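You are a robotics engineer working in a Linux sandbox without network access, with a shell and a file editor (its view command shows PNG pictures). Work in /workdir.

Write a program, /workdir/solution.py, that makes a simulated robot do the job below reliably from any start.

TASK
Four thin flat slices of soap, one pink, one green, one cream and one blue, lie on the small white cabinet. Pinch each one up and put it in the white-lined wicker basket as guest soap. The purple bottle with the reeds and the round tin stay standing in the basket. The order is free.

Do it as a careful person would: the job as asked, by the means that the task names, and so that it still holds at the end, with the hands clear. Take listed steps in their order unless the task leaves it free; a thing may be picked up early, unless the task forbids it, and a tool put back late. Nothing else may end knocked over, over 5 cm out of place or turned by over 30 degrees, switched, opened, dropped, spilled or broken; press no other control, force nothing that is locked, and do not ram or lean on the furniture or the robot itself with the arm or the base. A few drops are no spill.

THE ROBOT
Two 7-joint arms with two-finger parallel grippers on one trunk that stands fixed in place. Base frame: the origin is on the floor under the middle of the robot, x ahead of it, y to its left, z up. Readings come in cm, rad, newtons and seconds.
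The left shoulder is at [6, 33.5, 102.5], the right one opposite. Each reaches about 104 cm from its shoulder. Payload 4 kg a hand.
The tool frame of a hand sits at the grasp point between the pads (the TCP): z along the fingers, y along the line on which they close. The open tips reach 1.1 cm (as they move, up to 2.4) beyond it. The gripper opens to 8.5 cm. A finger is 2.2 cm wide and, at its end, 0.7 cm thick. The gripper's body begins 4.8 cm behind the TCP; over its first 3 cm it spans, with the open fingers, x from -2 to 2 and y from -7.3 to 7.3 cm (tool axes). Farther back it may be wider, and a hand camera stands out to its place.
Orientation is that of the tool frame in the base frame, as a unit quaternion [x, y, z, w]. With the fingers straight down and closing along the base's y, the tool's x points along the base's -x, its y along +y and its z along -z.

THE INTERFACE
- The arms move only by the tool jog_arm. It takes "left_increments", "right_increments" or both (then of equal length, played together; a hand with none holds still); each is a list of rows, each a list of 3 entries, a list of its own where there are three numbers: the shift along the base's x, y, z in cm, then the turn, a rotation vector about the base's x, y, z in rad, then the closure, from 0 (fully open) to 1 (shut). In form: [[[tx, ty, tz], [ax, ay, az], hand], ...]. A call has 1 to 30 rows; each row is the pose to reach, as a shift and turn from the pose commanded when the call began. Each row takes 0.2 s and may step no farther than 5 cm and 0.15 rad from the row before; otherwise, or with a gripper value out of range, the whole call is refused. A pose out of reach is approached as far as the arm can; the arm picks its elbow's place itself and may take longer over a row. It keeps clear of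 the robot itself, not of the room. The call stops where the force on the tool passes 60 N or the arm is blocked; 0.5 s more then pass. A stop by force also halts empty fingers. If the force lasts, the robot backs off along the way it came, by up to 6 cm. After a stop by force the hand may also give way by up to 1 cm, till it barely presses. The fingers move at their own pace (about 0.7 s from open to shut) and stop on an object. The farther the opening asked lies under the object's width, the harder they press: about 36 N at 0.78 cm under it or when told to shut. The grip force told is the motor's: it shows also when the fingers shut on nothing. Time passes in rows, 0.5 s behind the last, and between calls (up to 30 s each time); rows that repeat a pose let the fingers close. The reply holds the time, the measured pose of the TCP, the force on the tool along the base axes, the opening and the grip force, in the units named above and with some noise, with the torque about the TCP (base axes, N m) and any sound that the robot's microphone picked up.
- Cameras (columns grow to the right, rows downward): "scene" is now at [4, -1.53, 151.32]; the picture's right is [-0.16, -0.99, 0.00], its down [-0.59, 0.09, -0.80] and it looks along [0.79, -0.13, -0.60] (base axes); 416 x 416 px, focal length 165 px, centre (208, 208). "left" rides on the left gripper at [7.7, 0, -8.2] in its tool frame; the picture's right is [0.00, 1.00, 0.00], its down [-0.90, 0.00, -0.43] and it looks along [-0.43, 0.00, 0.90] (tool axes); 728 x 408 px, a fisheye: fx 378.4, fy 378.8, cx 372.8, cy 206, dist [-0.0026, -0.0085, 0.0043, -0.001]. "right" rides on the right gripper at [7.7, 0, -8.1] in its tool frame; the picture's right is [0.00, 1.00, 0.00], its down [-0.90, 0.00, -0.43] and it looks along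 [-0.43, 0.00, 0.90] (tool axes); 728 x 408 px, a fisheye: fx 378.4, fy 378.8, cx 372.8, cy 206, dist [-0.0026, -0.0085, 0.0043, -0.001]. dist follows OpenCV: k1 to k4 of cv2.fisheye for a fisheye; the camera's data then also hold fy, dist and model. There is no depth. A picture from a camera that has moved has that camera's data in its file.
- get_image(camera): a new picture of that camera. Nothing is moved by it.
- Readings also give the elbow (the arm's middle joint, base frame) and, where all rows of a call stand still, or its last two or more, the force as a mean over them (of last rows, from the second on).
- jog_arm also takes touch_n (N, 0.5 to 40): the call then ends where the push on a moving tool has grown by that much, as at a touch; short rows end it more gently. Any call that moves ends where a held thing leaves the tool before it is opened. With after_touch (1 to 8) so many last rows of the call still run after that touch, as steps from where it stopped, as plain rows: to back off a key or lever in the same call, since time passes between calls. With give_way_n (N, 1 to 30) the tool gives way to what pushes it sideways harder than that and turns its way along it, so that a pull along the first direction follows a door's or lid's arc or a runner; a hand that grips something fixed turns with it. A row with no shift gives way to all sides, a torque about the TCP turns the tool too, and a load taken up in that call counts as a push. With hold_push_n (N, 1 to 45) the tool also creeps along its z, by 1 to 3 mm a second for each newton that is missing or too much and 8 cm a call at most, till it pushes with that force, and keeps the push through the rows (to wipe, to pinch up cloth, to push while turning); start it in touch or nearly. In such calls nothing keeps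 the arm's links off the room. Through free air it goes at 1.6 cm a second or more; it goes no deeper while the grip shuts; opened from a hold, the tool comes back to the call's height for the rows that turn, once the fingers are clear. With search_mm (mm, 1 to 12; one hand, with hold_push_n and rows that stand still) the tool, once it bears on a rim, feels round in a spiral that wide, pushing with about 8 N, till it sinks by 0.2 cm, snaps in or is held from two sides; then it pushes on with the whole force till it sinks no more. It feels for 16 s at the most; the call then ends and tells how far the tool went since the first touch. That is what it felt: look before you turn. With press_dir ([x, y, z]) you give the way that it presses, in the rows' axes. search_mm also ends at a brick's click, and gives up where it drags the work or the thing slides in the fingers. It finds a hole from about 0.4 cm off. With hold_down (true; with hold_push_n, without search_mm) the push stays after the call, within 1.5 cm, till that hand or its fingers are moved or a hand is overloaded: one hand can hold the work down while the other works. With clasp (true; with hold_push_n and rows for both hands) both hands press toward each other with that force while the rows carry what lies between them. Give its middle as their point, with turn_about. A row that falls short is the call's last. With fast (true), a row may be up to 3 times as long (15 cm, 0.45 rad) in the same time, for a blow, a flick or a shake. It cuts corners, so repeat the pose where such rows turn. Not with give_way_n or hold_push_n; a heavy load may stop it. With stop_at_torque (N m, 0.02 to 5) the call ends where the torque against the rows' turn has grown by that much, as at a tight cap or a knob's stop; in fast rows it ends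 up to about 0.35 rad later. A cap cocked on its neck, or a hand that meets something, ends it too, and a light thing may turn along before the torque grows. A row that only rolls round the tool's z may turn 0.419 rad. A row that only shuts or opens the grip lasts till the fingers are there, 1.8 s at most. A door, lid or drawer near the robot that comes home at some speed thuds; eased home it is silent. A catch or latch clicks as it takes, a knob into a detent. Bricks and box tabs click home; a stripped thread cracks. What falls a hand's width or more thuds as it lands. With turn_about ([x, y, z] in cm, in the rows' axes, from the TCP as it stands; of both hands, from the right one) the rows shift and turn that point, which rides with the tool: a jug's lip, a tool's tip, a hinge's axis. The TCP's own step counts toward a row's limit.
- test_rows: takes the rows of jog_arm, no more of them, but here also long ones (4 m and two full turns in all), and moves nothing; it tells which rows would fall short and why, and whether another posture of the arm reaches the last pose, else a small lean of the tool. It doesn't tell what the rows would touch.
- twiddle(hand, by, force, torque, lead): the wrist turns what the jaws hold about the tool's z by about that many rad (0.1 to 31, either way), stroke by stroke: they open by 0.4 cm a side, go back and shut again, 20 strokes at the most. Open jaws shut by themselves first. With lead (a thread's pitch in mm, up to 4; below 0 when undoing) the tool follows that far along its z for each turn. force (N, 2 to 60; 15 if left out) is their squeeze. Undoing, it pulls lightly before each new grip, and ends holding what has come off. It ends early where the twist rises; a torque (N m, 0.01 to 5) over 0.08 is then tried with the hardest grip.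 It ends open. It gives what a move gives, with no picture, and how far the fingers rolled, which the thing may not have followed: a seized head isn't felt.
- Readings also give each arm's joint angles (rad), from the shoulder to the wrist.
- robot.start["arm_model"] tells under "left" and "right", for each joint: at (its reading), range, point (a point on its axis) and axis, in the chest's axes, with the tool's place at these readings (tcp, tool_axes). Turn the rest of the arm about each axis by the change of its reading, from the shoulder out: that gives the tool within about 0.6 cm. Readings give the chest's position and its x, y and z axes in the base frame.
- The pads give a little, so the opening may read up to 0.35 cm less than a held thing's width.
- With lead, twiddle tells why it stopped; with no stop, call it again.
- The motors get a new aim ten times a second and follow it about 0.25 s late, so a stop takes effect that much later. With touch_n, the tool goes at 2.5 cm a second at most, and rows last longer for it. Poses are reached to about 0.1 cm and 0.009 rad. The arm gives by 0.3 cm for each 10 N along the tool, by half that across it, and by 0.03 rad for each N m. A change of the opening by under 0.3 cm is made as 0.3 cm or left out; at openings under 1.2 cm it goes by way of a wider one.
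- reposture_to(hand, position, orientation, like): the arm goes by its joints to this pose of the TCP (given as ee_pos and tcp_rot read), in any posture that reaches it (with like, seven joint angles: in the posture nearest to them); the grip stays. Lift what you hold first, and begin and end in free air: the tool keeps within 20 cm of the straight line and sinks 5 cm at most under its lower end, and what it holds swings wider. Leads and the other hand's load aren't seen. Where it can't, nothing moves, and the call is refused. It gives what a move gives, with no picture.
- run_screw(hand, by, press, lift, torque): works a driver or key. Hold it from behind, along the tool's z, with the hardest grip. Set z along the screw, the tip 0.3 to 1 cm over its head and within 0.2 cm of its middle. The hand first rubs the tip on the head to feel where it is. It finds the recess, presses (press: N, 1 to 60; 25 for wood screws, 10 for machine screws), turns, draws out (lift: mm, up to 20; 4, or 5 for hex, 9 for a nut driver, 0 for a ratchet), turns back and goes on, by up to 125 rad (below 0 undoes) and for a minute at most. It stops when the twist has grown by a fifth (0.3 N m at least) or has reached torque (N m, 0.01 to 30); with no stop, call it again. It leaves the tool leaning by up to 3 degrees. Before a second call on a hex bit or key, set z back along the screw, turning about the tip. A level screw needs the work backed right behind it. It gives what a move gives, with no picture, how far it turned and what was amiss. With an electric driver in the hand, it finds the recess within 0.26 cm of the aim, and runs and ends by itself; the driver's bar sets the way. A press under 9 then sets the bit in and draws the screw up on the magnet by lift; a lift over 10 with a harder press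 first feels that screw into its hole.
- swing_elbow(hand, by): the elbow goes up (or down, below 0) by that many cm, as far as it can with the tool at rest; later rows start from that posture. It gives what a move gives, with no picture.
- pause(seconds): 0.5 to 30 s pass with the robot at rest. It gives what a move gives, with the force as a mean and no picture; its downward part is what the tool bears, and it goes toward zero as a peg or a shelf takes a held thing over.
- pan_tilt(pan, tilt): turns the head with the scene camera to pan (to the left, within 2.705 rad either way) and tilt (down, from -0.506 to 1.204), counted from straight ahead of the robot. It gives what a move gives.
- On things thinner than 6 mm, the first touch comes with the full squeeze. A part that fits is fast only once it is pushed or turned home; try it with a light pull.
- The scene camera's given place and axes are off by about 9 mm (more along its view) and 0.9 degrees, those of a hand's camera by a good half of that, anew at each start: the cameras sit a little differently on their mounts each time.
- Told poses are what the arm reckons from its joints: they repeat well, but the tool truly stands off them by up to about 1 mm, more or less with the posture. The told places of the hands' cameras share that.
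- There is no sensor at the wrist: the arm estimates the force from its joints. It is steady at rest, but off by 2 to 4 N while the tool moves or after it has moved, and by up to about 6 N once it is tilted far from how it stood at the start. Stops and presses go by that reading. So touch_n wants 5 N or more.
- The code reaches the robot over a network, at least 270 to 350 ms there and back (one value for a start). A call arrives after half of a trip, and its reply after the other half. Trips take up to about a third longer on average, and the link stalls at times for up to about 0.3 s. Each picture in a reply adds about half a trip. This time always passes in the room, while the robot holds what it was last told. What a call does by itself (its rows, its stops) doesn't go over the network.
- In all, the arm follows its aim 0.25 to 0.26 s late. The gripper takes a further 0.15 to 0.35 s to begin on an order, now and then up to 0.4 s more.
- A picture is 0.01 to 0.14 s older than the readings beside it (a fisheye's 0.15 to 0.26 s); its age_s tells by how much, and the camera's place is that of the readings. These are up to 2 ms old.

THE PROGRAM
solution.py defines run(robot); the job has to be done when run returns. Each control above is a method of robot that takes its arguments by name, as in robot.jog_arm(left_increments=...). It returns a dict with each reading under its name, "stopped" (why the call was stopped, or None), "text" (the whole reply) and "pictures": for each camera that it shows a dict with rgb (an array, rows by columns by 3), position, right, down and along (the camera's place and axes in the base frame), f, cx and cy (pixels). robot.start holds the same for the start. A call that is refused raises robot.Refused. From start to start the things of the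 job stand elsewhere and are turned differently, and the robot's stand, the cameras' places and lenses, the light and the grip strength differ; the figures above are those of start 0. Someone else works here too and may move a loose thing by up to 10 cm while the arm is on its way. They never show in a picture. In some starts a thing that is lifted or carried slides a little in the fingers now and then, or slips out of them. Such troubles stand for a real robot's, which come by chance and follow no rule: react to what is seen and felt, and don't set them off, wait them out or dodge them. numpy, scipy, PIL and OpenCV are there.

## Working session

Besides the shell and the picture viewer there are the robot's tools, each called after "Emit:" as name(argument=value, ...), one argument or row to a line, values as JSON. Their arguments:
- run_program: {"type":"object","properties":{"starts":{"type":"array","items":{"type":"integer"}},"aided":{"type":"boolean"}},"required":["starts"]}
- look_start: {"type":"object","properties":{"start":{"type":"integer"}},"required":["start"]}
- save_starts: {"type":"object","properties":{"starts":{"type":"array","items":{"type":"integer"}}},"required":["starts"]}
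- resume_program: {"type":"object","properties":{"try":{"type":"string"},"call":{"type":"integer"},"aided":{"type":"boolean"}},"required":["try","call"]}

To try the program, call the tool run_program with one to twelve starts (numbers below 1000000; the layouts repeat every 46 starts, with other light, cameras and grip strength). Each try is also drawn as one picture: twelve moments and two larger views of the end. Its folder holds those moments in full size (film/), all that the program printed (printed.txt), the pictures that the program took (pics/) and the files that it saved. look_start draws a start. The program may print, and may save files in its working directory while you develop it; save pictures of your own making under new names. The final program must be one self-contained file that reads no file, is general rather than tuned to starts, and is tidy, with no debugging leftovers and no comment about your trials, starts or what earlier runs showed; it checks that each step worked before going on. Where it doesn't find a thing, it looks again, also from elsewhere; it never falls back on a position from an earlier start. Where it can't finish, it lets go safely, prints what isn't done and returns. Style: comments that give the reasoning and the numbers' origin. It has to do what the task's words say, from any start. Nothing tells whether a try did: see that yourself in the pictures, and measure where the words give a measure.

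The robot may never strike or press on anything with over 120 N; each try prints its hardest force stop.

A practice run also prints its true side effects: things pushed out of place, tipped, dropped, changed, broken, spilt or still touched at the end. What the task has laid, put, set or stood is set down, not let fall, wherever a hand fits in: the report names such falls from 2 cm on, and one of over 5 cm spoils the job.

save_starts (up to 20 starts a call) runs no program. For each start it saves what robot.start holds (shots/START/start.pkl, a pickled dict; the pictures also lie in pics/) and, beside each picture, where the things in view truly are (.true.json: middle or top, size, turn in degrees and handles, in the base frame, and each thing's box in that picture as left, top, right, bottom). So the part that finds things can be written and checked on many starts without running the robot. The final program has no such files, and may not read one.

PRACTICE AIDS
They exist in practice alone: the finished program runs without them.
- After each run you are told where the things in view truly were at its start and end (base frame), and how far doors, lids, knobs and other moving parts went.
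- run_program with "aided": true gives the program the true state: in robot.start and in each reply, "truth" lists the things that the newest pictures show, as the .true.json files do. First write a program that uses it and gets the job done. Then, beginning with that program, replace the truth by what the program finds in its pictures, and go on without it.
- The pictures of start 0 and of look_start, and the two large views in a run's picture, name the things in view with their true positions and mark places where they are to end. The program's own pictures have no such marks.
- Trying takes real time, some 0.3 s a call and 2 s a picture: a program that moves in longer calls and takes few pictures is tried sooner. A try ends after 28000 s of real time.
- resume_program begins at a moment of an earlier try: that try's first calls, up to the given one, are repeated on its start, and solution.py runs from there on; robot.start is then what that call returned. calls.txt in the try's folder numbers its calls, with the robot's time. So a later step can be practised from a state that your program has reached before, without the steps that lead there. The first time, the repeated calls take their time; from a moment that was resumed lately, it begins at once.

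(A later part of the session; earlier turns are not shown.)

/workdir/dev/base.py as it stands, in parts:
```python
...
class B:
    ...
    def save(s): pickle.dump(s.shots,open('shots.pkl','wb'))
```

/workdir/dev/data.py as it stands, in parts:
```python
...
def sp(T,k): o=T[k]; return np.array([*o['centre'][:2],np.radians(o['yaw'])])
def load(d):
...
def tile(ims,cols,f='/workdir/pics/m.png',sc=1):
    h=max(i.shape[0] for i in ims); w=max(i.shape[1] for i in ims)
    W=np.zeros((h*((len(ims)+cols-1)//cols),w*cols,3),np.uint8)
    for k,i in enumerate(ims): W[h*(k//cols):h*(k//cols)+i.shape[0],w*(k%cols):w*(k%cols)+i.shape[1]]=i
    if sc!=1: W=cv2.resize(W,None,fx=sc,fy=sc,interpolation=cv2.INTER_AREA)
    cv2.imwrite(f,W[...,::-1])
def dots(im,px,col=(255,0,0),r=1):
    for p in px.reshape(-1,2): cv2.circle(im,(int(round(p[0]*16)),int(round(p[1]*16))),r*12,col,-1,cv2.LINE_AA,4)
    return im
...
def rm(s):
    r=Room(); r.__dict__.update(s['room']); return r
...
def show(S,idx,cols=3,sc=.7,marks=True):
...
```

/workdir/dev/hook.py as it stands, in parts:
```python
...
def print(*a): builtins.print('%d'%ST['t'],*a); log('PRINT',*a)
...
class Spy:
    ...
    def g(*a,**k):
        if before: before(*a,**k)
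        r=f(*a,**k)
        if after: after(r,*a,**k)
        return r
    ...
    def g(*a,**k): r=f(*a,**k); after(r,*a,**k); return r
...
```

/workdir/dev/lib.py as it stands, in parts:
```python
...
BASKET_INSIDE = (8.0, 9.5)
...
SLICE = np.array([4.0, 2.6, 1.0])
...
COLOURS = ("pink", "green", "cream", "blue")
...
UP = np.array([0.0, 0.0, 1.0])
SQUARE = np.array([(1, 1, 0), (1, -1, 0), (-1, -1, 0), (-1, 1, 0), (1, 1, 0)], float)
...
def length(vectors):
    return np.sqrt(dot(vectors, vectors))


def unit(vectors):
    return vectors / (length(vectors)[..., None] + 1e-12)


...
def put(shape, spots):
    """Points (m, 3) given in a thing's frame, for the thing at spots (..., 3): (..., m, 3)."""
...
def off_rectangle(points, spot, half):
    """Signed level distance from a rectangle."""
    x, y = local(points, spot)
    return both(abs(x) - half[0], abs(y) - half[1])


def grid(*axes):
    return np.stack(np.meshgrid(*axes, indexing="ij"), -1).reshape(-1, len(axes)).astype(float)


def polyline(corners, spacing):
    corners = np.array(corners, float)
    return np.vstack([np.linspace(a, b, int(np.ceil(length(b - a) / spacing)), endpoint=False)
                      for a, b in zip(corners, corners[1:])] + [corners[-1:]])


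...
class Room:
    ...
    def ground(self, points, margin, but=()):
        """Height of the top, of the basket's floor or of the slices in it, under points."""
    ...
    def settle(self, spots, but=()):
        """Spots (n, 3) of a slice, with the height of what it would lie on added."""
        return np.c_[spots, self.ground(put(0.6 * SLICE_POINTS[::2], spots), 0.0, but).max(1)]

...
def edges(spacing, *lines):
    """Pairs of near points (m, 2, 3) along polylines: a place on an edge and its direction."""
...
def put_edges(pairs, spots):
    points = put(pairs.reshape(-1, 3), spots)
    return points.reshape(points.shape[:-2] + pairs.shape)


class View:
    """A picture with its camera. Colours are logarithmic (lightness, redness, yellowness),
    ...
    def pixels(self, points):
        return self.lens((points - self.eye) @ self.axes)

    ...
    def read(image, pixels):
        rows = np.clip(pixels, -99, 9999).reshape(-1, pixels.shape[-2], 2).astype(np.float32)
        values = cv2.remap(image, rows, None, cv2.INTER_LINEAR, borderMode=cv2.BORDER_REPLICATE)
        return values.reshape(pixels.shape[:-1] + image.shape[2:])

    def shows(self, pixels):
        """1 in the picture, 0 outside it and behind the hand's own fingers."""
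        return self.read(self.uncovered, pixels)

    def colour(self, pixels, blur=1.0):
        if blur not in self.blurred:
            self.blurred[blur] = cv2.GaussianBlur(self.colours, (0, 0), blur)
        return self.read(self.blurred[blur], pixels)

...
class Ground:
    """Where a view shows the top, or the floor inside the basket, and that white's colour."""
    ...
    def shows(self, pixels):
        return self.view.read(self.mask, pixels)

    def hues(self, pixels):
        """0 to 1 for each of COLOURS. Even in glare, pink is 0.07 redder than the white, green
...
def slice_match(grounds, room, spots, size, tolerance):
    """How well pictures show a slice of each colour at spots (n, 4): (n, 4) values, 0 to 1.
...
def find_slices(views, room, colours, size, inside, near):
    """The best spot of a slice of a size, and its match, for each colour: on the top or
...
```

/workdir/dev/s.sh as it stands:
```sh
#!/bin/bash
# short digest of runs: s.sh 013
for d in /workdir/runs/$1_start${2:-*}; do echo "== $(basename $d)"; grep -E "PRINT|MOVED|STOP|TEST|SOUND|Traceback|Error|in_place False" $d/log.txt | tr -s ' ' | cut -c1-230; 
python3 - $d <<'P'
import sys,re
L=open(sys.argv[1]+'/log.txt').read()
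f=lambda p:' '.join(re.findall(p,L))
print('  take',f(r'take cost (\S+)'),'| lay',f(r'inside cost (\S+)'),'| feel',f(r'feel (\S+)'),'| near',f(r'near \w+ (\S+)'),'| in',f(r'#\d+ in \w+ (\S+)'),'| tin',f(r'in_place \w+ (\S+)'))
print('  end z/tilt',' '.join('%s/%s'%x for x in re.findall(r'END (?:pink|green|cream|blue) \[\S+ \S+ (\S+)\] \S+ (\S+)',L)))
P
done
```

View /workdir/pics/m.png

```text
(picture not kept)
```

```bash
cd /workdir/dev && ./s.sh 021; grep -v "^$" ../runs/021_start9210/log.txt | cut -c1-170 | sed -n '/hover cream/,$p' | head -70
```

```text
== 021_start9201
 375.5 PRINT All four are in the basket.
  take 0.00 0.00 0.00 4.87 | lay 0.42 1.68 1.68 3.05 | feel -0.09 -0.32 -0.09 0.04 -0.09 -0.04 -0.45 0.33 | near 0.71 0.80 0.80 0.78 | in 0.80 0.79 0.78 0.80 | tin 0.59 0.74 0.54 0.61
  end z/tilt 
== 021_start9202
 459.7 PRINT All four are in the basket.
  take 0.17 2.49 0.58 0.11 2.33 0.16 | lay 0.62 1.93 3.24 4.84 | feel -0.08 0.01 -0.10 0.00 -0.02 0.19 -0.07 0.20 0.01 -0.06 -0.07 0.53 | near 0.81 0.80 0.77 0.79 0.76 0.63 | in 0.78 0.80 0.80 0.80 | tin 0.79 0.73 0.66 0.75
  end z/tilt 
== 021_start9205
 335.6 PRINT All four are in the basket.
  take 0.08 0.08 0.19 0.34 | lay 0.54 1.62 1.66 2.82 | feel -0.05 0.09 -0.03 -0.00 -0.05 0.02 -0.02 -0.00 | near 0.80 0.79 0.74 0.80 | in 0.80 0.81 0.80 0.80 | tin 0.79 0.57 0.74 0.55
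  end z/tilt 
== 021_start9209
 412.1 PRINT All four are in the basket.
  take 0.30 0.35 0.55 0.34 0.10 | lay 0.74 2.66 4.96 5.27 | feel -0.15 -0.05 -0.17 -0.08 -0.16 -0.48 -0.04 0.01 -0.13 0.05 | near 0.77 0.63 0.80 0.80 0.77 | in 0.80 0.80 0.79 0.78 | tin 0.68 0.64 0.62 0.79
  end z/tilt 
== 021_start9210
 142.9 PRINT Trouble: the cream slice does not show where it was.
 311.3 PRINT Trouble: a slice still lies on the top.
 390.0 PRINT All four are in the basket.
  take 0.00 0.08 0.57 0.79 | lay 0.46 0.86 2.10 2.73 | feel 0.00 -0.21 -0.09 0.06 0.08 0.06 -0.10 0.64 | near 0.80 0.20 0.77 0.80 0.73 | in 0.79 0.28 0.29 0.31 0.28 0.81 0.80 0.81 | tin 0.56 0.69 0.53 0.67
  end z/tilt 
== 021_start9214
 151.3 PRINT Trouble: the pink slice does not show where it was.
 246.9 PRINT Trouble: the pink slice does not show where it was.
 480.0 PRINT Trouble: the fingers did not close squarely on the pink slice.
 515.3 PRINT All four are in the basket.
  take 0.18 0.44 0.01 0.09 0.21 0.35 | lay 0.37 2.79 3.46 5.43 | feel -0.09 0.09 -0.07 -0.01 -0.03 -0.02 -0.09 -0.69 -0.03 -0.04 -0.24 | near 0.62 0.00 0.79 0.25 0.68 0.78 0.80 0.01 | in 0.78 0.01 0.01 0.77 0.81 0.57 | tin 0.69 0.78 0.83 0.75
  end z/tilt 
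== 021_start9225
 75.3 PRINT Trouble: the cream slice does not show where it was.
 347.6 PRINT Not in the basket: cream.
  take 0.00 0.10 0.46 | lay 0.64 0.96 2.34 | feel -0.07 -0.30 -0.10 0.00 -0.08 0.02 | near 0.34 0.75 0.78 0.76 | in 0.41 0.35 0.35 0.27 0.29 0.30 0.29 0.30 0.27 0.32 0.80 0.80 0.79 | tin 0.72 0.59 0.70
  end z/tilt 
== 021_start9228
 404.9 PRINT All four are in the basket.
  take 0.17 0.55 1.66 0.85 0.14 | lay 0.55 2.77 3.95 4.32 | feel -0.07 0.00 -0.07 -0.03 -0.05 -0.59 -0.06 0.03 -0.08 -0.16 | near 0.78 0.78 0.81 0.80 0.80 | in 0.72 0.77 0.80 0.78 | tin 0.75 0.79 0.72 0.58
  end z/tilt 
== 021_start9229
 395.4 PRINT Trouble: the pink slice does not show where it was.
 503.0 PRINT All four are in the basket.
  take 0.85 1.78 0.22 0.14 1.98 0.12 | lay 0.66 2.04 4.32 4.40 | feel -0.13 -0.02 -0.16 0.06 -0.09 0.00 -0.13 0.37 -0.06 -0.01 -0.13 0.04 | near 0.80 0.79 0.75 0.79 0.48 0.36 0.80 | in 0.79 0.80 0.77 0.73 | tin 0.76 0.80 0.82 0.71
  end z/tilt 
== 021_start9231
 364.5 tin_in_place False 0.48
 546.3 PRINT All four are in the basket.
  take 1.06 0.11 0.14 4.56 0.14 4.25 0.13 | lay 0.46 2.20 2.67 3.24 | feel -0.12 0.08 -0.09 -0.02 -0.07 0.03 -0.09 -0.04 -0.07 0.02 -0.07 -0.01 -0.06 0.44 | near 0.79 0.80 0.80 0.79 0.79 0.80 0.79 | in 0.79 0.76 0.80 0.67 | tin 0.78 0.75 0.48 0.84 0.63
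  end z/tilt 
 134.4 hover cream left q 0 cost 0.63 [55.43 23.47  1.55 78.2 ] [-31.  -3.  91.]
 142.9    #10 near cream 0.20   |
 142.9 PRINT Trouble: the cream slice does not show where it was.
 142.9 search cream
 148.9    #11 top pink 0.00   | cream 0.30   | blue 0.81 [58.03 21.52  1.56]  |
 148.9    #11 EDGE cream 0.40 [ 53.96 -11.15   1.6 ]  |
 148.9    #11 in cream 0.28   |
 148.9    #11 EDGE cream 0.44 [66.51 13.67  1.55]  |
 152.9    #12 top pink 0.00   | cream 0.27   | blue 0.80 [58.04 21.52  1.57]  |
 152.9    #12 EDGE cream 0.34 [ 54.07 -11.19   1.52]  |
 152.9    #12 in cream 0.29   |
 152.9    #12 EDGE cream 0.39 [66.46 13.28  1.58]  |
 157.4    #13 top pink 0.00   | cream 0.27   | blue 0.80 [58.04 21.52  1.57]  |
 157.4    #13 EDGE cream 0.34 [ 54.07 -11.19   1.52]  |
 157.4    #13 in cream 0.31   |
 157.4    #13 EDGE cream 0.39 [53.83  5.95  1.68]  |
 165.7    #14 top pink 0.01   | cream 0.29   | blue 0.68 [58.02 21.58  1.59]  |
 165.7    #14 EDGE cream 0.30   |
 165.7    #14 in cream 0.28   |
 165.7    #14 EDGE cream 0.53 [59.46 18.37 -0.07]  |
 165.7    laying [0.9  1.03]
 165.7 hover blue left q 2 cost 0.13 [58.02 21.58  1.59 78.2 ] [-12.  -1. 273.]
 181.0    #15 near blue 0.77 [58.06 21.71  1.62]  |
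 181.0 take cost 0.08 [-12.  -0. 273.]
 189.3    feel -0.09 [0.5, -0.9, 1.7] gap 3.8 stopped in row 16 (left hand): the force on the tool changed
 193.3    grip 1.8 -> 2.58 37.9
 195.8 over blue
 195.8    laying [0.88 1.03]
 202.6    tin_in_place True 0.69
 202.6 lay left inside cost 0.86 [1.93 5.63] [62.22 15.19 -1.78 78.7 ] [ -1.  -5. 258.]
 213.6    feel 0.06 [0.1, 0.7, 0.8] gap 2.58 stopped in row 15 (left hand): the force on the tool changed
 215.0    grip 1.8 -> 2.58 37.8
 218.5    grip 3.2 -> 3.15 0.1
 222.3 search blue
 230.7    #17 top pink 0.03   | blue 0.07   |
 230.7    #17 in blue 0.81 [62.19 14.87  1.42]  |
 230.7    laying [1.73 1.73]
 230.7 hover pink right q 3 cost 1.11 [ 73.74 -11.15   1.62  78.2 ] [  0. -23.   0.]
 244.6    #18 near pink 0.80 [ 73.21 -11.19   1.62]  |
 244.6 take cost 0.57 [  0. -23.   0.]
 252.6    feel 0.08 [-0.2, -0.4, 0.5] gap 5.21 stopped in row 15 (right hand): the force on the tool change
 256.6    grip 3.2 -> 3.99 38.0
 259.1 over pink
 259.1    laying [1.73 1.92]
 269.0    tin_in_place True 0.53
 269.0 lay right inside cost 2.10 [4.07 5.63] [64.35 15.29 -0.15 79.7 ] [ -4. -21. -99.]
 279.7    feel 0.06 [-1.0, -0.4, 1.0] gap 3.99 stopped in row 16 (right hand): the force on the tool change
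 281.1    grip 3.2 -> 3.99 38.2
 284.7    grip 4.6 -> 4.56 0.0
 288.2 search pink
 300.6    #20 top pink 0.02   |
 300.6    #20 in pink 0.80 [64.91 15.31 -0.08]  |
 300.6 final
 311.3    #22 top pink 0.00   | green 0.00   | cream 0.65 [66.92 -4.48  2.91]  | blue 0.13   |
 311.3    #22 EDGE cream 0.28   |
 311.3 PRINT Trouble: a slice still lies on the top.
 311.3    laying [1.85 2.6 ]
 311.3 hover cream left q 3 cost 0.88 [66.92 -4.48  2.91 78.2 ] [ 4. -4. 73.]
 321.9    #23 near cream 0.73 [66.83 -4.73  2.88]  |
 321.9    #23 EDGE cream 0.63 [66.61 -5.08  2.9 ]  |
 321.9 take cost 0.79 [ 3. -4. 73.]
 330.4    feel -0.10 [0.1, 1.8, 1.7] gap 5.21 stopped in row 16 (left hand): the force on the tool changed
 334.4    grip 3.2 -> 4.03 38.5
 337.2 over cream
 337.2    laying [2.17 2.6 ]
 351.5    tin_in_place True 0.67
 351.5 lay left inside cost 2.73 [-0.94  6.81] [59.29 16.25  0.   78.7 ] [  1.   8. 270.]
 360.7    feel 0.64 [0.7, 0.6, 2.0] gap 3.99 stopped in row 10 (left hand): the force on the tool changed
 362.1    grip 3.2 -> 3.99 38.0
 365.6    grip 4.6 -> 4.56 0.1
```

```bash
cd /workdir/dev && head -12 ../runs/021_start9210/log.txt | cut -c1-200; cat > t20.py <<'E'
import sys
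from data import *
S=load(sys.argv[1])
show(S,list(map(int,sys.argv[2:])),cols=2,sc=.8,marks=False)
E
python3 t20.py 021_start9210 2 3 4 5 10 14
```

```text
   0.0    basket [61.    9.77  0.06] 1.20 
   0.0 survey
  15.0    basket [60.63  9.62  0.04] 1.12 
  52.7    top [63.75  4.49  0.  ] 0.50 
  52.7    bottle [64.52  5.4   0.  ] 0.52 
  52.7    tin [59.51 10.94 -0.21] 0.66 
  52.7    #6 top pink 0.77 [ 73.74 -11.15   1.62]  | green 0.67 [ 59.14 -13.    -0.16]  | cream 0.68 [67.39 -4.26  2.91]  | blue 0.80 [58.03 21.76  1.57]  |
  52.7    basket [60.55  9.48  0.05]  mounts [ 0.24 -0.11  0.45  0.    0.   -0.  ] [ 0.51  0.09  1.02  0.   -0.   -0.  ]
  52.7    laying [0.33 0.33]
  52.7 hover green right q 2 cost 0.00 [ 59.14 -13.    -0.16  78.2 ] [   0.    0. -189.]
  73.3    #7 near green 0.80 [ 59.3  -13.16   2.86]  |
  73.3 take cost 0.00 [   0.    0. -196.]
```

View /workdir/pics/m.png

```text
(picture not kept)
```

```bash
cd /workdir/dev && grep -E "pink|PRINT" ../runs/021_start9214/log.txt | cut -c1-170; echo; grep -E "pink|PRINT" ../runs/021_start9229/log.txt | cut -c1-170
```

```text
  70.7    #6 top pink 0.77 [ 86.51 -23.19   0.06]  | green 0.79 [ 70.72 -18.63   1.07]  | cream 0.73 [ 77.55 -15.62   1.16]  | blue 0.80 [79.02 11.82  1.57]  |
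 139.0    #9 top pink 0.39 [68.73  0.52  0.01]  | blue 0.05   | green 0.00   | cream 0.22   |
 139.0 hover pink left q 0 cost 0.00 [68.73  0.52  0.01 78.2 ] [-0. -0.  1.]
 151.3    #10 near pink 0.00   |
 151.3 PRINT Trouble: the pink slice does not show where it was.
 151.3 search pink
 157.9    #11 top pink 0.05   | green 0.72 [ 70.74 -18.35   1.04]  | cream 0.57 [ 77.51 -15.44   1.11]  |
 157.9    #11 EDGE pink 0.05   |
 157.9    #11 in pink 0.01   |
 157.9    #11 EDGE pink 0.05   |
 164.2    #12 top pink 0.20   | green 0.61 [ 70.74 -18.35   1.04]  | cream 0.49 [ 77.51 -15.44   1.11]  |
 164.2    #12 EDGE pink 0.30   |
 164.2    #12 in pink 0.01   |
 164.2    #12 EDGE pink 0.04   |
 170.1    #13 top pink 0.38 [ 85.88 -20.66  -0.03]  | green 0.61 [ 70.74 -18.35   1.04]  | cream 0.49 [ 77.51 -15.44   1.11]  |
 170.1    #13 EDGE pink 0.28   |
 235.8    #16 top pink 0.07   | green 0.00   | cream 0.21   |
 235.8    #16 EDGE pink 0.12   |
 235.8 hover pink left q 2 cost 1.24 [ 85.88 -20.66  -0.03  78.2 ] [-10. -53. 171.]
 246.9    #17 near pink 0.25   |
 246.9    #17 EDGE pink 0.23   |
 246.9 PRINT Trouble: the pink slice does not show where it was.
 246.9 search pink
 262.2    #18 top pink 0.80 [ 86.65 -23.45   0.04]  | cream 0.73 [ 77.55 -15.68   1.2 ]  |
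 262.2    #18 EDGE pink 0.37 [ 86.55 -22.31   0.4 ]  |
 300.8    #20 top pink 0.01   |
 300.8    #20 EDGE pink 0.01   |
 379.4    #23 top pink 0.29   | cream 0.17   |
 379.4    #23 EDGE pink 0.32   |
 379.4 hover pink right q 2 cost 0.21 [ 86.65 -23.45   0.04  78.2 ] [   1.  -34. -178.]
 395.3    #24 near pink 0.80 [ 86.72 -23.31   0.05]  |
 395.3    #24 EDGE pink 0.35 [ 86.13 -23.5    0.84]  |
 410.9 over pink
 439.1 search pink
 453.5    #26 top pink 0.30   |
 453.5    #26 EDGE pink 0.37 [68.53 12.88  1.32]  |
 453.5 hover pink left q 1 cost 0.35 [68.53 12.88  1.32 78.2 ] [ -1.  -4. 166.]
 462.5    #27 near pink 0.01   |
 462.5    #27 EDGE pink 0.01   |
 480.0 PRINT Trouble: the fingers did not close squarely on the pink slice.
 480.0 search pink
 488.4    #28 top pink 0.00   |
 488.4    #28 EDGE pink 0.00   |
 488.4    #28 in pink 0.57 [87.48  1.29  0.02]  |
 488.4    #28 EDGE pink 0.52 [87.59  0.42  2.11]  |
 508.6    #30 top pink 0.19   | green 0.01   | cream 0.27   | blue 0.04   |
 508.6    #30 EDGE pink 0.19   |
 515.3 PRINT All four are in the basket.

  71.6    #6 top pink 0.70 [80.55 -8.77  0.11]  | green 0.78 [ 79.31 -15.34   1.88]  | cream 0.73 [ 90.87 -12.37   3.28]  | blue 0.79 [84.24 17.    1.56]  |
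 137.1    #9 top blue 0.35 [83.46 16.76  0.02]  | green 0.00   | pink 0.04   | cream 0.38 [81.72 16.71  1.59]  |
 194.8    #12 top blue 0.00   | pink 0.00   | cream 0.41 [91.8  17.49  0.19]  |
 238.1    #14 top pink 0.80 [80.64 -8.97  0.14]  |
 318.6    #17 top pink 0.01   | cream 0.38 [91.65 17.57  0.21]  |
 318.6 hover pink right q 3 cost 1.75 [80.64 -8.97  0.14 78.2 ] [ 33.  -5. -97.]
 334.3    #18 near pink 0.48 [80.44 -8.75  0.19]  |
 351.3 over pink
 376.6 hover pink left q 0 cost 0.11 [ 76.56 -11.66  -0.12  78.2 ] [ -3. -24.  -7.]
 395.4    #20 near pink 0.36 [ 76.05 -11.45   0.02]  |
 395.4 PRINT Trouble: the pink slice does not show where it was.
 395.4 search pink
 409.6    #21 top pink 0.70 [ 76.5  -11.76  -0.02]  |
 409.6    #21 EDGE pink 0.30   |
 409.6 hover pink left q 2 cost 0.12 [ 76.5  -11.76  -0.02  78.2 ] [ -1. -26. 179.]
 428.0    #22 near pink 0.80 [ 76.69 -11.77  -0.04]  |
 428.0    #22 EDGE pink 0.34 [ 76.39 -11.95   0.63]  |
 443.2 over pink
 473.5 search pink
 478.4    #24 top pink 0.01   |
 478.4    #24 EDGE pink 0.01   |
 478.4    #24 in pink 0.73 [88.97  9.5   1.85]  |
 478.4    #24 EDGE pink 0.35 [88.75  8.3   1.11]  |
 496.1    #26 top pink 0.00   | green 0.00   | cream 0.38 [ 73.66 -19.52  -0.02]  | blue 0.00   |
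 496.1    #26 EDGE pink 0.00   |
 503.0 PRINT All four are in the basket.
```

```bash
cd /workdir/dev && cat > t21.py <<'E'
from data import *
ims=[]
def add(d,i,spot):
    S=load(d); v=S[i]['v']; im=v.picture['rgb'].copy()
    dots(im,v.pixels(put(polyline(SQUARE*(2.3,1.6,0)+79.2*UP,.6),np.array(spot))),(255,0,0),1)
    cv2.putText(im,f"{d[-4:]} {i} {S[i]['tag']}",(5,20),0,.7,(255,0,0),2); ims.append(im)
add('021_start9214',9,[68.73,.52,.01]); add('021_start9214',13,[85.88,-20.66,-.03]); add('021_start9214',26,[68.53,12.88,1.32]); add('021_start9214',28,[87.48,1.29,.02])
add('021_start9229',18,[80.44,-8.75,.19]); add('021_start9229',20,[76.05,-11.45,.02])
tile(ims,2,sc=.9)
E
python3 t21.py
```

```text
(no output)
```

View /workdir/pics/m.png

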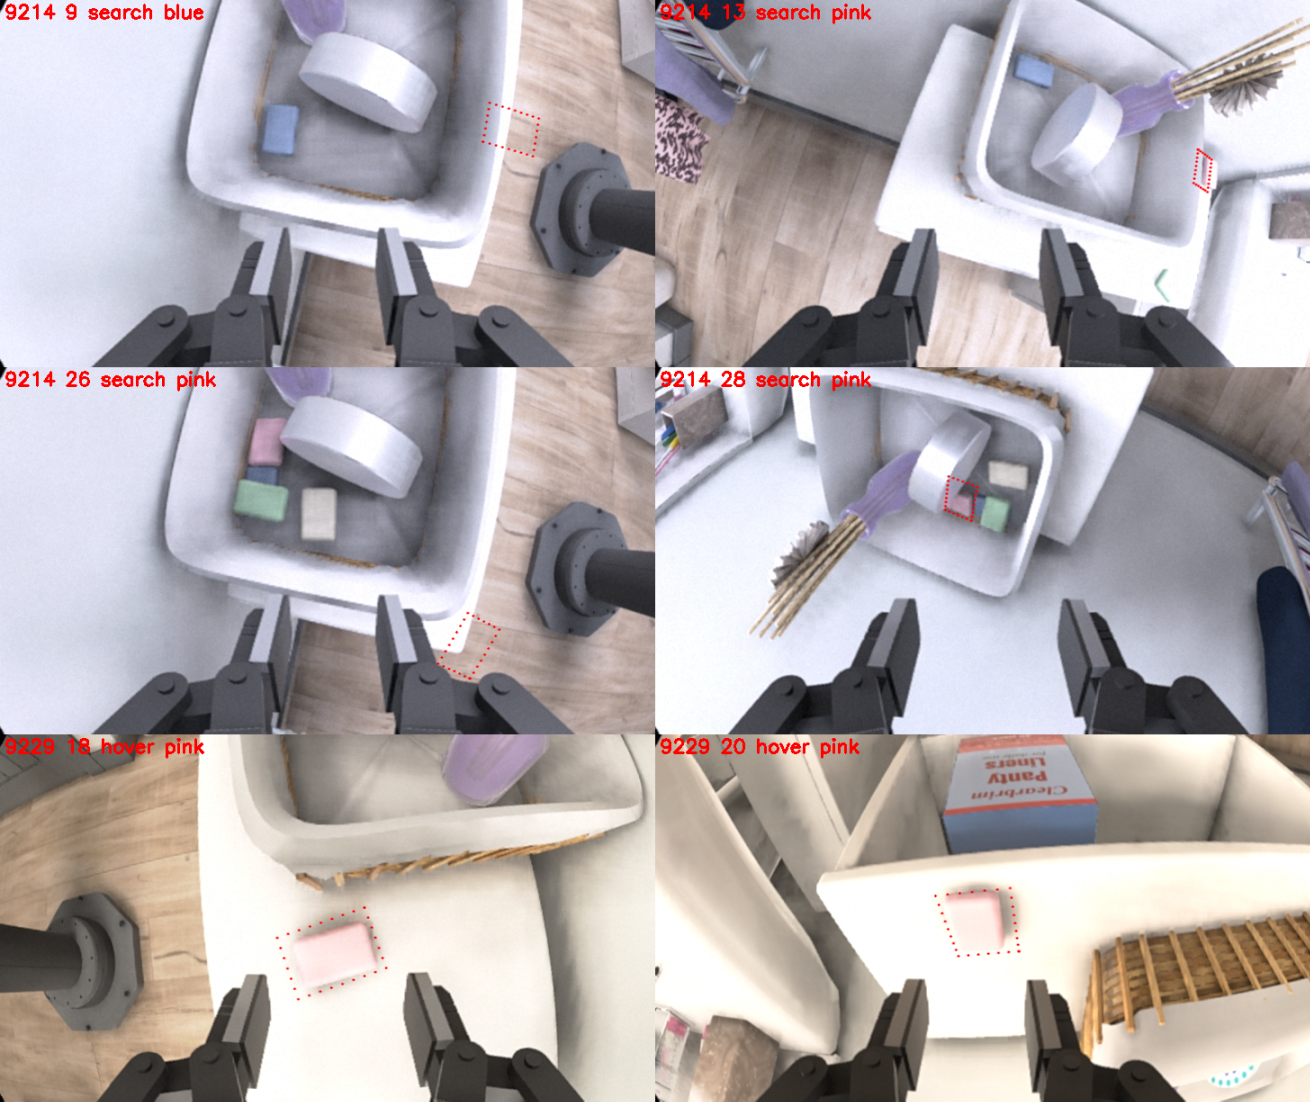

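```bash
cd /workdir/dev && cat > t22.py <<'E'
from data import *
import time
def parts(ground,room,spots,size=SLICE,tolerance=.08):
    core = size / 2 - 0.3
    line = edges(0.8, SQUARE * core)
    sides = unit(line[:, 1] - line[:, 0]) @ unit(np.diff(SQUARE, axis=0)).T > 0.5
    lift = spots[:, 3, None, None] * UP
    line = put_edges(line + size[2] / 2 * UP, spots[:, :3]) + lift[:, None]
    face = put(grid((-1.3, 0, 1.3), (-0.7, 0.7), (1.0,)), spots[:, :3]) + lift
    view = ground.view
    grazed = unit(np.cross(view.eye - line[:, :, 0], line[:, :, 1] - line[:, :, 0]))
    bulge = 0.3 * grazed + np.sign(grazed[..., 2:]) * core[2] * UP
    pairs, pixels = view.pixels(line + bulge[:, :, None]), view.pixels(face)
    blur = tolerance * view.picture["f"] / length(view.eye - face.mean((0, 1)))
    visible = ground.shows(pairs[:, :, 0])
    steps = visible[..., None] * view.edge(pairs, 0.6 * max(2, round(blur / 0.6)), 0.05)
    edge = length(sides.T @ steps)
    print(' sides',edge[0],(visible@sides)[0],'blur',blur); print(' white',ground.white,'face',(view.colour(pixels,2.4)-ground.white)[0].mean(0),'rgb',View.read(view.picture['rgb'],pixels)[0].mean(0),'hues',ground.hues(pixels)[0].mean(0))
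    return pairs[0,:,0]
ims=[]
for d,i,spot,c in(('021_start9229',18,[80.64,-8.97,.14],'pink'),('021_start9229',20,[76.6,-11.76,-.03],'pink'),('021_start9225',7,[62.04,44.56,1.91],'cream')):
    S=load(d); v=S[i]['v']; r=rm(S[i]); t=time.time()
    sp_,m=find_slices([v],r,[c],SLICE,False,np.array(spot))[c]; print(d,i,sp_,m,time.time()-t)
    px=parts(Ground(v,r,False),r,sp_[None]); x,y=px.mean(0).astype(int)
    im=cv2.resize(v.picture['rgb'][y-70:y+70,x-70:x+70],None,fx=3,fy=3); ims.append(dots(im,(px-(x-70,y-70)+.5)*3-.5,r=2))
    t=time.time(); find_slices([v],r,COLOURS,SLICE,False,None); print(time.time()-t)
tile(ims,3)
E
python3 t22.py
```

```text
021_start9229 18 [80.55 -8.81  0.18 78.2 ] 0.6711784645911821 0.12725067138671875
 sides [2.78 4.68 2.48 4.91] [3. 5. 3. 5.] blur 1.8066548894371794
 white [5.55 0.02 0.04] face [-0.04  0.07  0.02] rgb [254.33 231.33 228.67] hues [0.94 0.   0.06 0.  ]
0.49271368980407715
021_start9229 20 [ 76.07 -11.45   0.02  78.2 ] 0.3705477391459225 0.12262678146362305
 sides [1.7  3.59 1.85 3.68] [3. 5. 3. 5.] blur 1.8903811211837829
 white [5.58 0.   0.02] face [-0.07  0.09  0.05] rgb [254.5  232.5  225.83] hues [0.72 0.   0.28 0.  ]
0.48908114433288574
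021_start9225 7 [62.09 44.34  1.98 78.2 ] 0.3369164449250196 0.11684250831604004
 sides [2.38 3.73 2.29 4.01] [3. 5. 3. 5.] blur 1.9179871465108342
 white [5.58 0.   0.01] face [ 0.  0. -0.] rgb [254.67 254.5  252.67] hues [0.   0.   0.54 0.  ]
0.4799017906188965
```

View /workdir/pics/m.png

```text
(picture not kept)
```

```bash
cd /workdir/dev && sed -n '/^def evolve/,/^def [a-z_]*(/p' src/10_head.py; cat > t23.py <<'E'
from data import *
for d,i,spot,c in(('021_start9229',18,[80.64,-8.97,.14],'pink'),('021_start9229',20,[76.6,-11.76,-.03],'pink'),('021_start9225',7,[62.04,44.56,1.91],'cream')):
    S=load(d); v=S[i]['v']; r=rm(S[i]); g=[Ground(v,r,False)]; k=COLOURS.index(c)
    G=grid(np.arange(-1,1,.05),np.arange(-1,1,.05),np.arange(-.2,.2,.03))+spot
    for tol in(.2,.08):
        m=np.concatenate([slice_match(g,r,r.settle(G[j:j+1000],but=[c]),SLICE,tol)[:,k] for j in range(0,len(G),1000)])
        print(d,i,tol,G[m.argmax()],m.max(),(m>m.max()*.8).sum())
E
python3 t23.py; ls ../runs | sed 's/_start.*//' | uniq -c | tr '\n' ' '
```

```text
def evolve(cost, low, high, seeds=None, draws=400, rounds=16):
    """Differential evolution in a box. cost takes (n, k) values; gives (best, its cost)."""
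    random = np.random.default_rng(0)
    low, high = np.array(low, float), np.array(high, float)
    values = random.uniform(low, high, (draws, len(low)))
    if seeds is not None:
        values = np.vstack([values, np.clip(seeds, low, high)])
    costs = np.concatenate([cost(values[i:i + 500]) for i in range(0, len(values), 500)])
    for _ in range(rounds):
        keep = np.argsort(costs)[:24]
        values, costs = values[keep], costs[keep]
        a, b, c = (values[random.integers(0, n, 120)] for n in (8, 24, 24))
        new = np.clip(a + random.uniform(0.3, 1.1, (120, 1)) * (b - c), low, high)
        values, costs = np.vstack([values, new]), np.concatenate([costs, cost(new)])
    return values[costs.argmin()], float(costs.min())


021_start9229 18 0.2 [80.24 -8.67  0.09] 0.5714784269352214 1274
021_start9229 18 0.08 [80.54 -8.77  0.18] 0.6664438085990473 69
021_start9229 20 0.2 [ 75.8  -11.41  -0.08] 0.5175357928870319 1018
021_start9229 20 0.08 [ 76.4  -11.46   0.01] 0.3811993745115577 51
021_start9225 7 0.2 [62.09 44.91  2.01] 0.39513164465922 505
021_start9225 7 0.08 [61.99 44.51  1.95] 0.35353073950260105 137
      1 002       1 004       1 005       1 006       2 007       9 008       3 009       3 010       1 011       2 012       6 013       1 014       1 015      10 016      12 017       6 018       3 019      10 021 
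```

```bash
cd /workdir/dev && cat > t24.py <<'E'
# real cream faces: colour against the ground's white, by brightness
from data import *
import sys
from multiprocessing import Pool
def one(d):
    out=[]
    try: S=load(d)
    except Exception as e: return out
    for i,s in enumerate(S):
        T=s['truth']
        if 'room' not in s or 'cream' not in T: continue
        r=rm(next((x for x in S[i:] if x['room'].get('tin') is not None),s))
        if r.tin is None: continue
        c=np.array(T['cream']['centre'])
        if c[2]>82 or (T['cream'].get('tilt') or 0)%180>25: continue
        ins=bool(off_rectangle(c,r.basket,BASKET_INSIDE)<0); g=Ground(s['v'],r,ins); v=s['v']
        px=v.pixels(put(grid((-1.3,0,1.3),(-.7,.7),(c[2]+.5,)),sp(T,'cream')))
        if g.shows(px).min()<.9: continue
        f=np.median(v.colour(px,2.4),0); rgb=np.median(View.read(v.picture['rgb'],px),0)
        out.append((ins,*(f-g.white),*rgb,g.white[0],np.median(g.hues(px)[:,2])))
    return out
D=[d for p in('012','013','016','017','018','019') for d in sorted(glob.glob(f'/workdir/runs/{p}_start*'))]
A=np.array(sum(Pool(2).map(one,D),[])); np.save('cream.npy',A)
for ins in(0,1):
  for lo,hi in((0,150),(150,200),(200,230),(230,245),(245,252),(252,256)):
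    B=A[(A[:,0]==ins)&(A[:,4:7].max(1)>=lo)&(A[:,4:7].max(1)<hi)]
    if len(B): print(ins,lo,hi,len(B),'yellow',np.percentile(B[:,3],[0,5,25,50,95]).round(3)*100,'light',np.percentile(B[:,1],[0,5,50,95]),'hue',np.percentile(B[:,-1],[0,5,25]))
E
time python3 t24.py
```

```text
0 0 150 2 yellow [7.  7.1 7.4 7.9 8.7] light [-0.82 -0.81 -0.77 -0.74] hue [1. 1. 1.]
0 150 200 22 yellow [0.1 0.2 1.3 3.3 7.9] light [-0.34 -0.15  0.02  0.08] hue [0.68 0.69 0.82]
0 200 230 117 yellow [0.7 2.  3.4 4.8 8. ] light [-0.18 -0.09  0.01  0.07] hue [0.49 0.83 1.  ]
0 230 245 69 yellow [0.  1.1 2.4 3.3 5.9] light [-0.07 -0.05  0.03  0.08] hue [0.57 0.7  0.92]
0 245 252 23 yellow [1.  1.  1.8 2.4 5.5] light [-0.09 -0.02  0.02  0.12] hue [0.71 0.83 0.91]
0 252 256 51 yellow [-2.3 -0.6  0.8  1.5  3.8] light [-0.05 -0.02  0.01  0.04] hue [0.49 0.49 0.63]
1 0 150 38 yellow [-19.4 -19.2   7.1   8.4   9.7] light [-0.1  -0.02  0.18  0.39] hue [0.   0.   0.12]
1 150 200 72 yellow [-19.  -13.5   6.7   8.3   9.5] light [0.03 0.13 0.32 0.49] hue [0.  0.  0.5]
1 200 230 25 yellow [3.6 4.5 5.8 6.8 9.3] light [0.25 0.3  0.42 0.56] hue [0.5 1.  1. ]
1 230 245 3 yellow [5.5 5.6 6.1 6.6 7. ] light [0.29 0.29 0.31 0.49] hue [1. 1. 1.]
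1 245 252 2 yellow [2.5 2.7 3.4 4.4 6.2] light [0.44 0.45 0.49 0.53] hue [0.   0.05 0.25]
real	0m7.040s
user	0m8.182s
sys	0m3.558s
```

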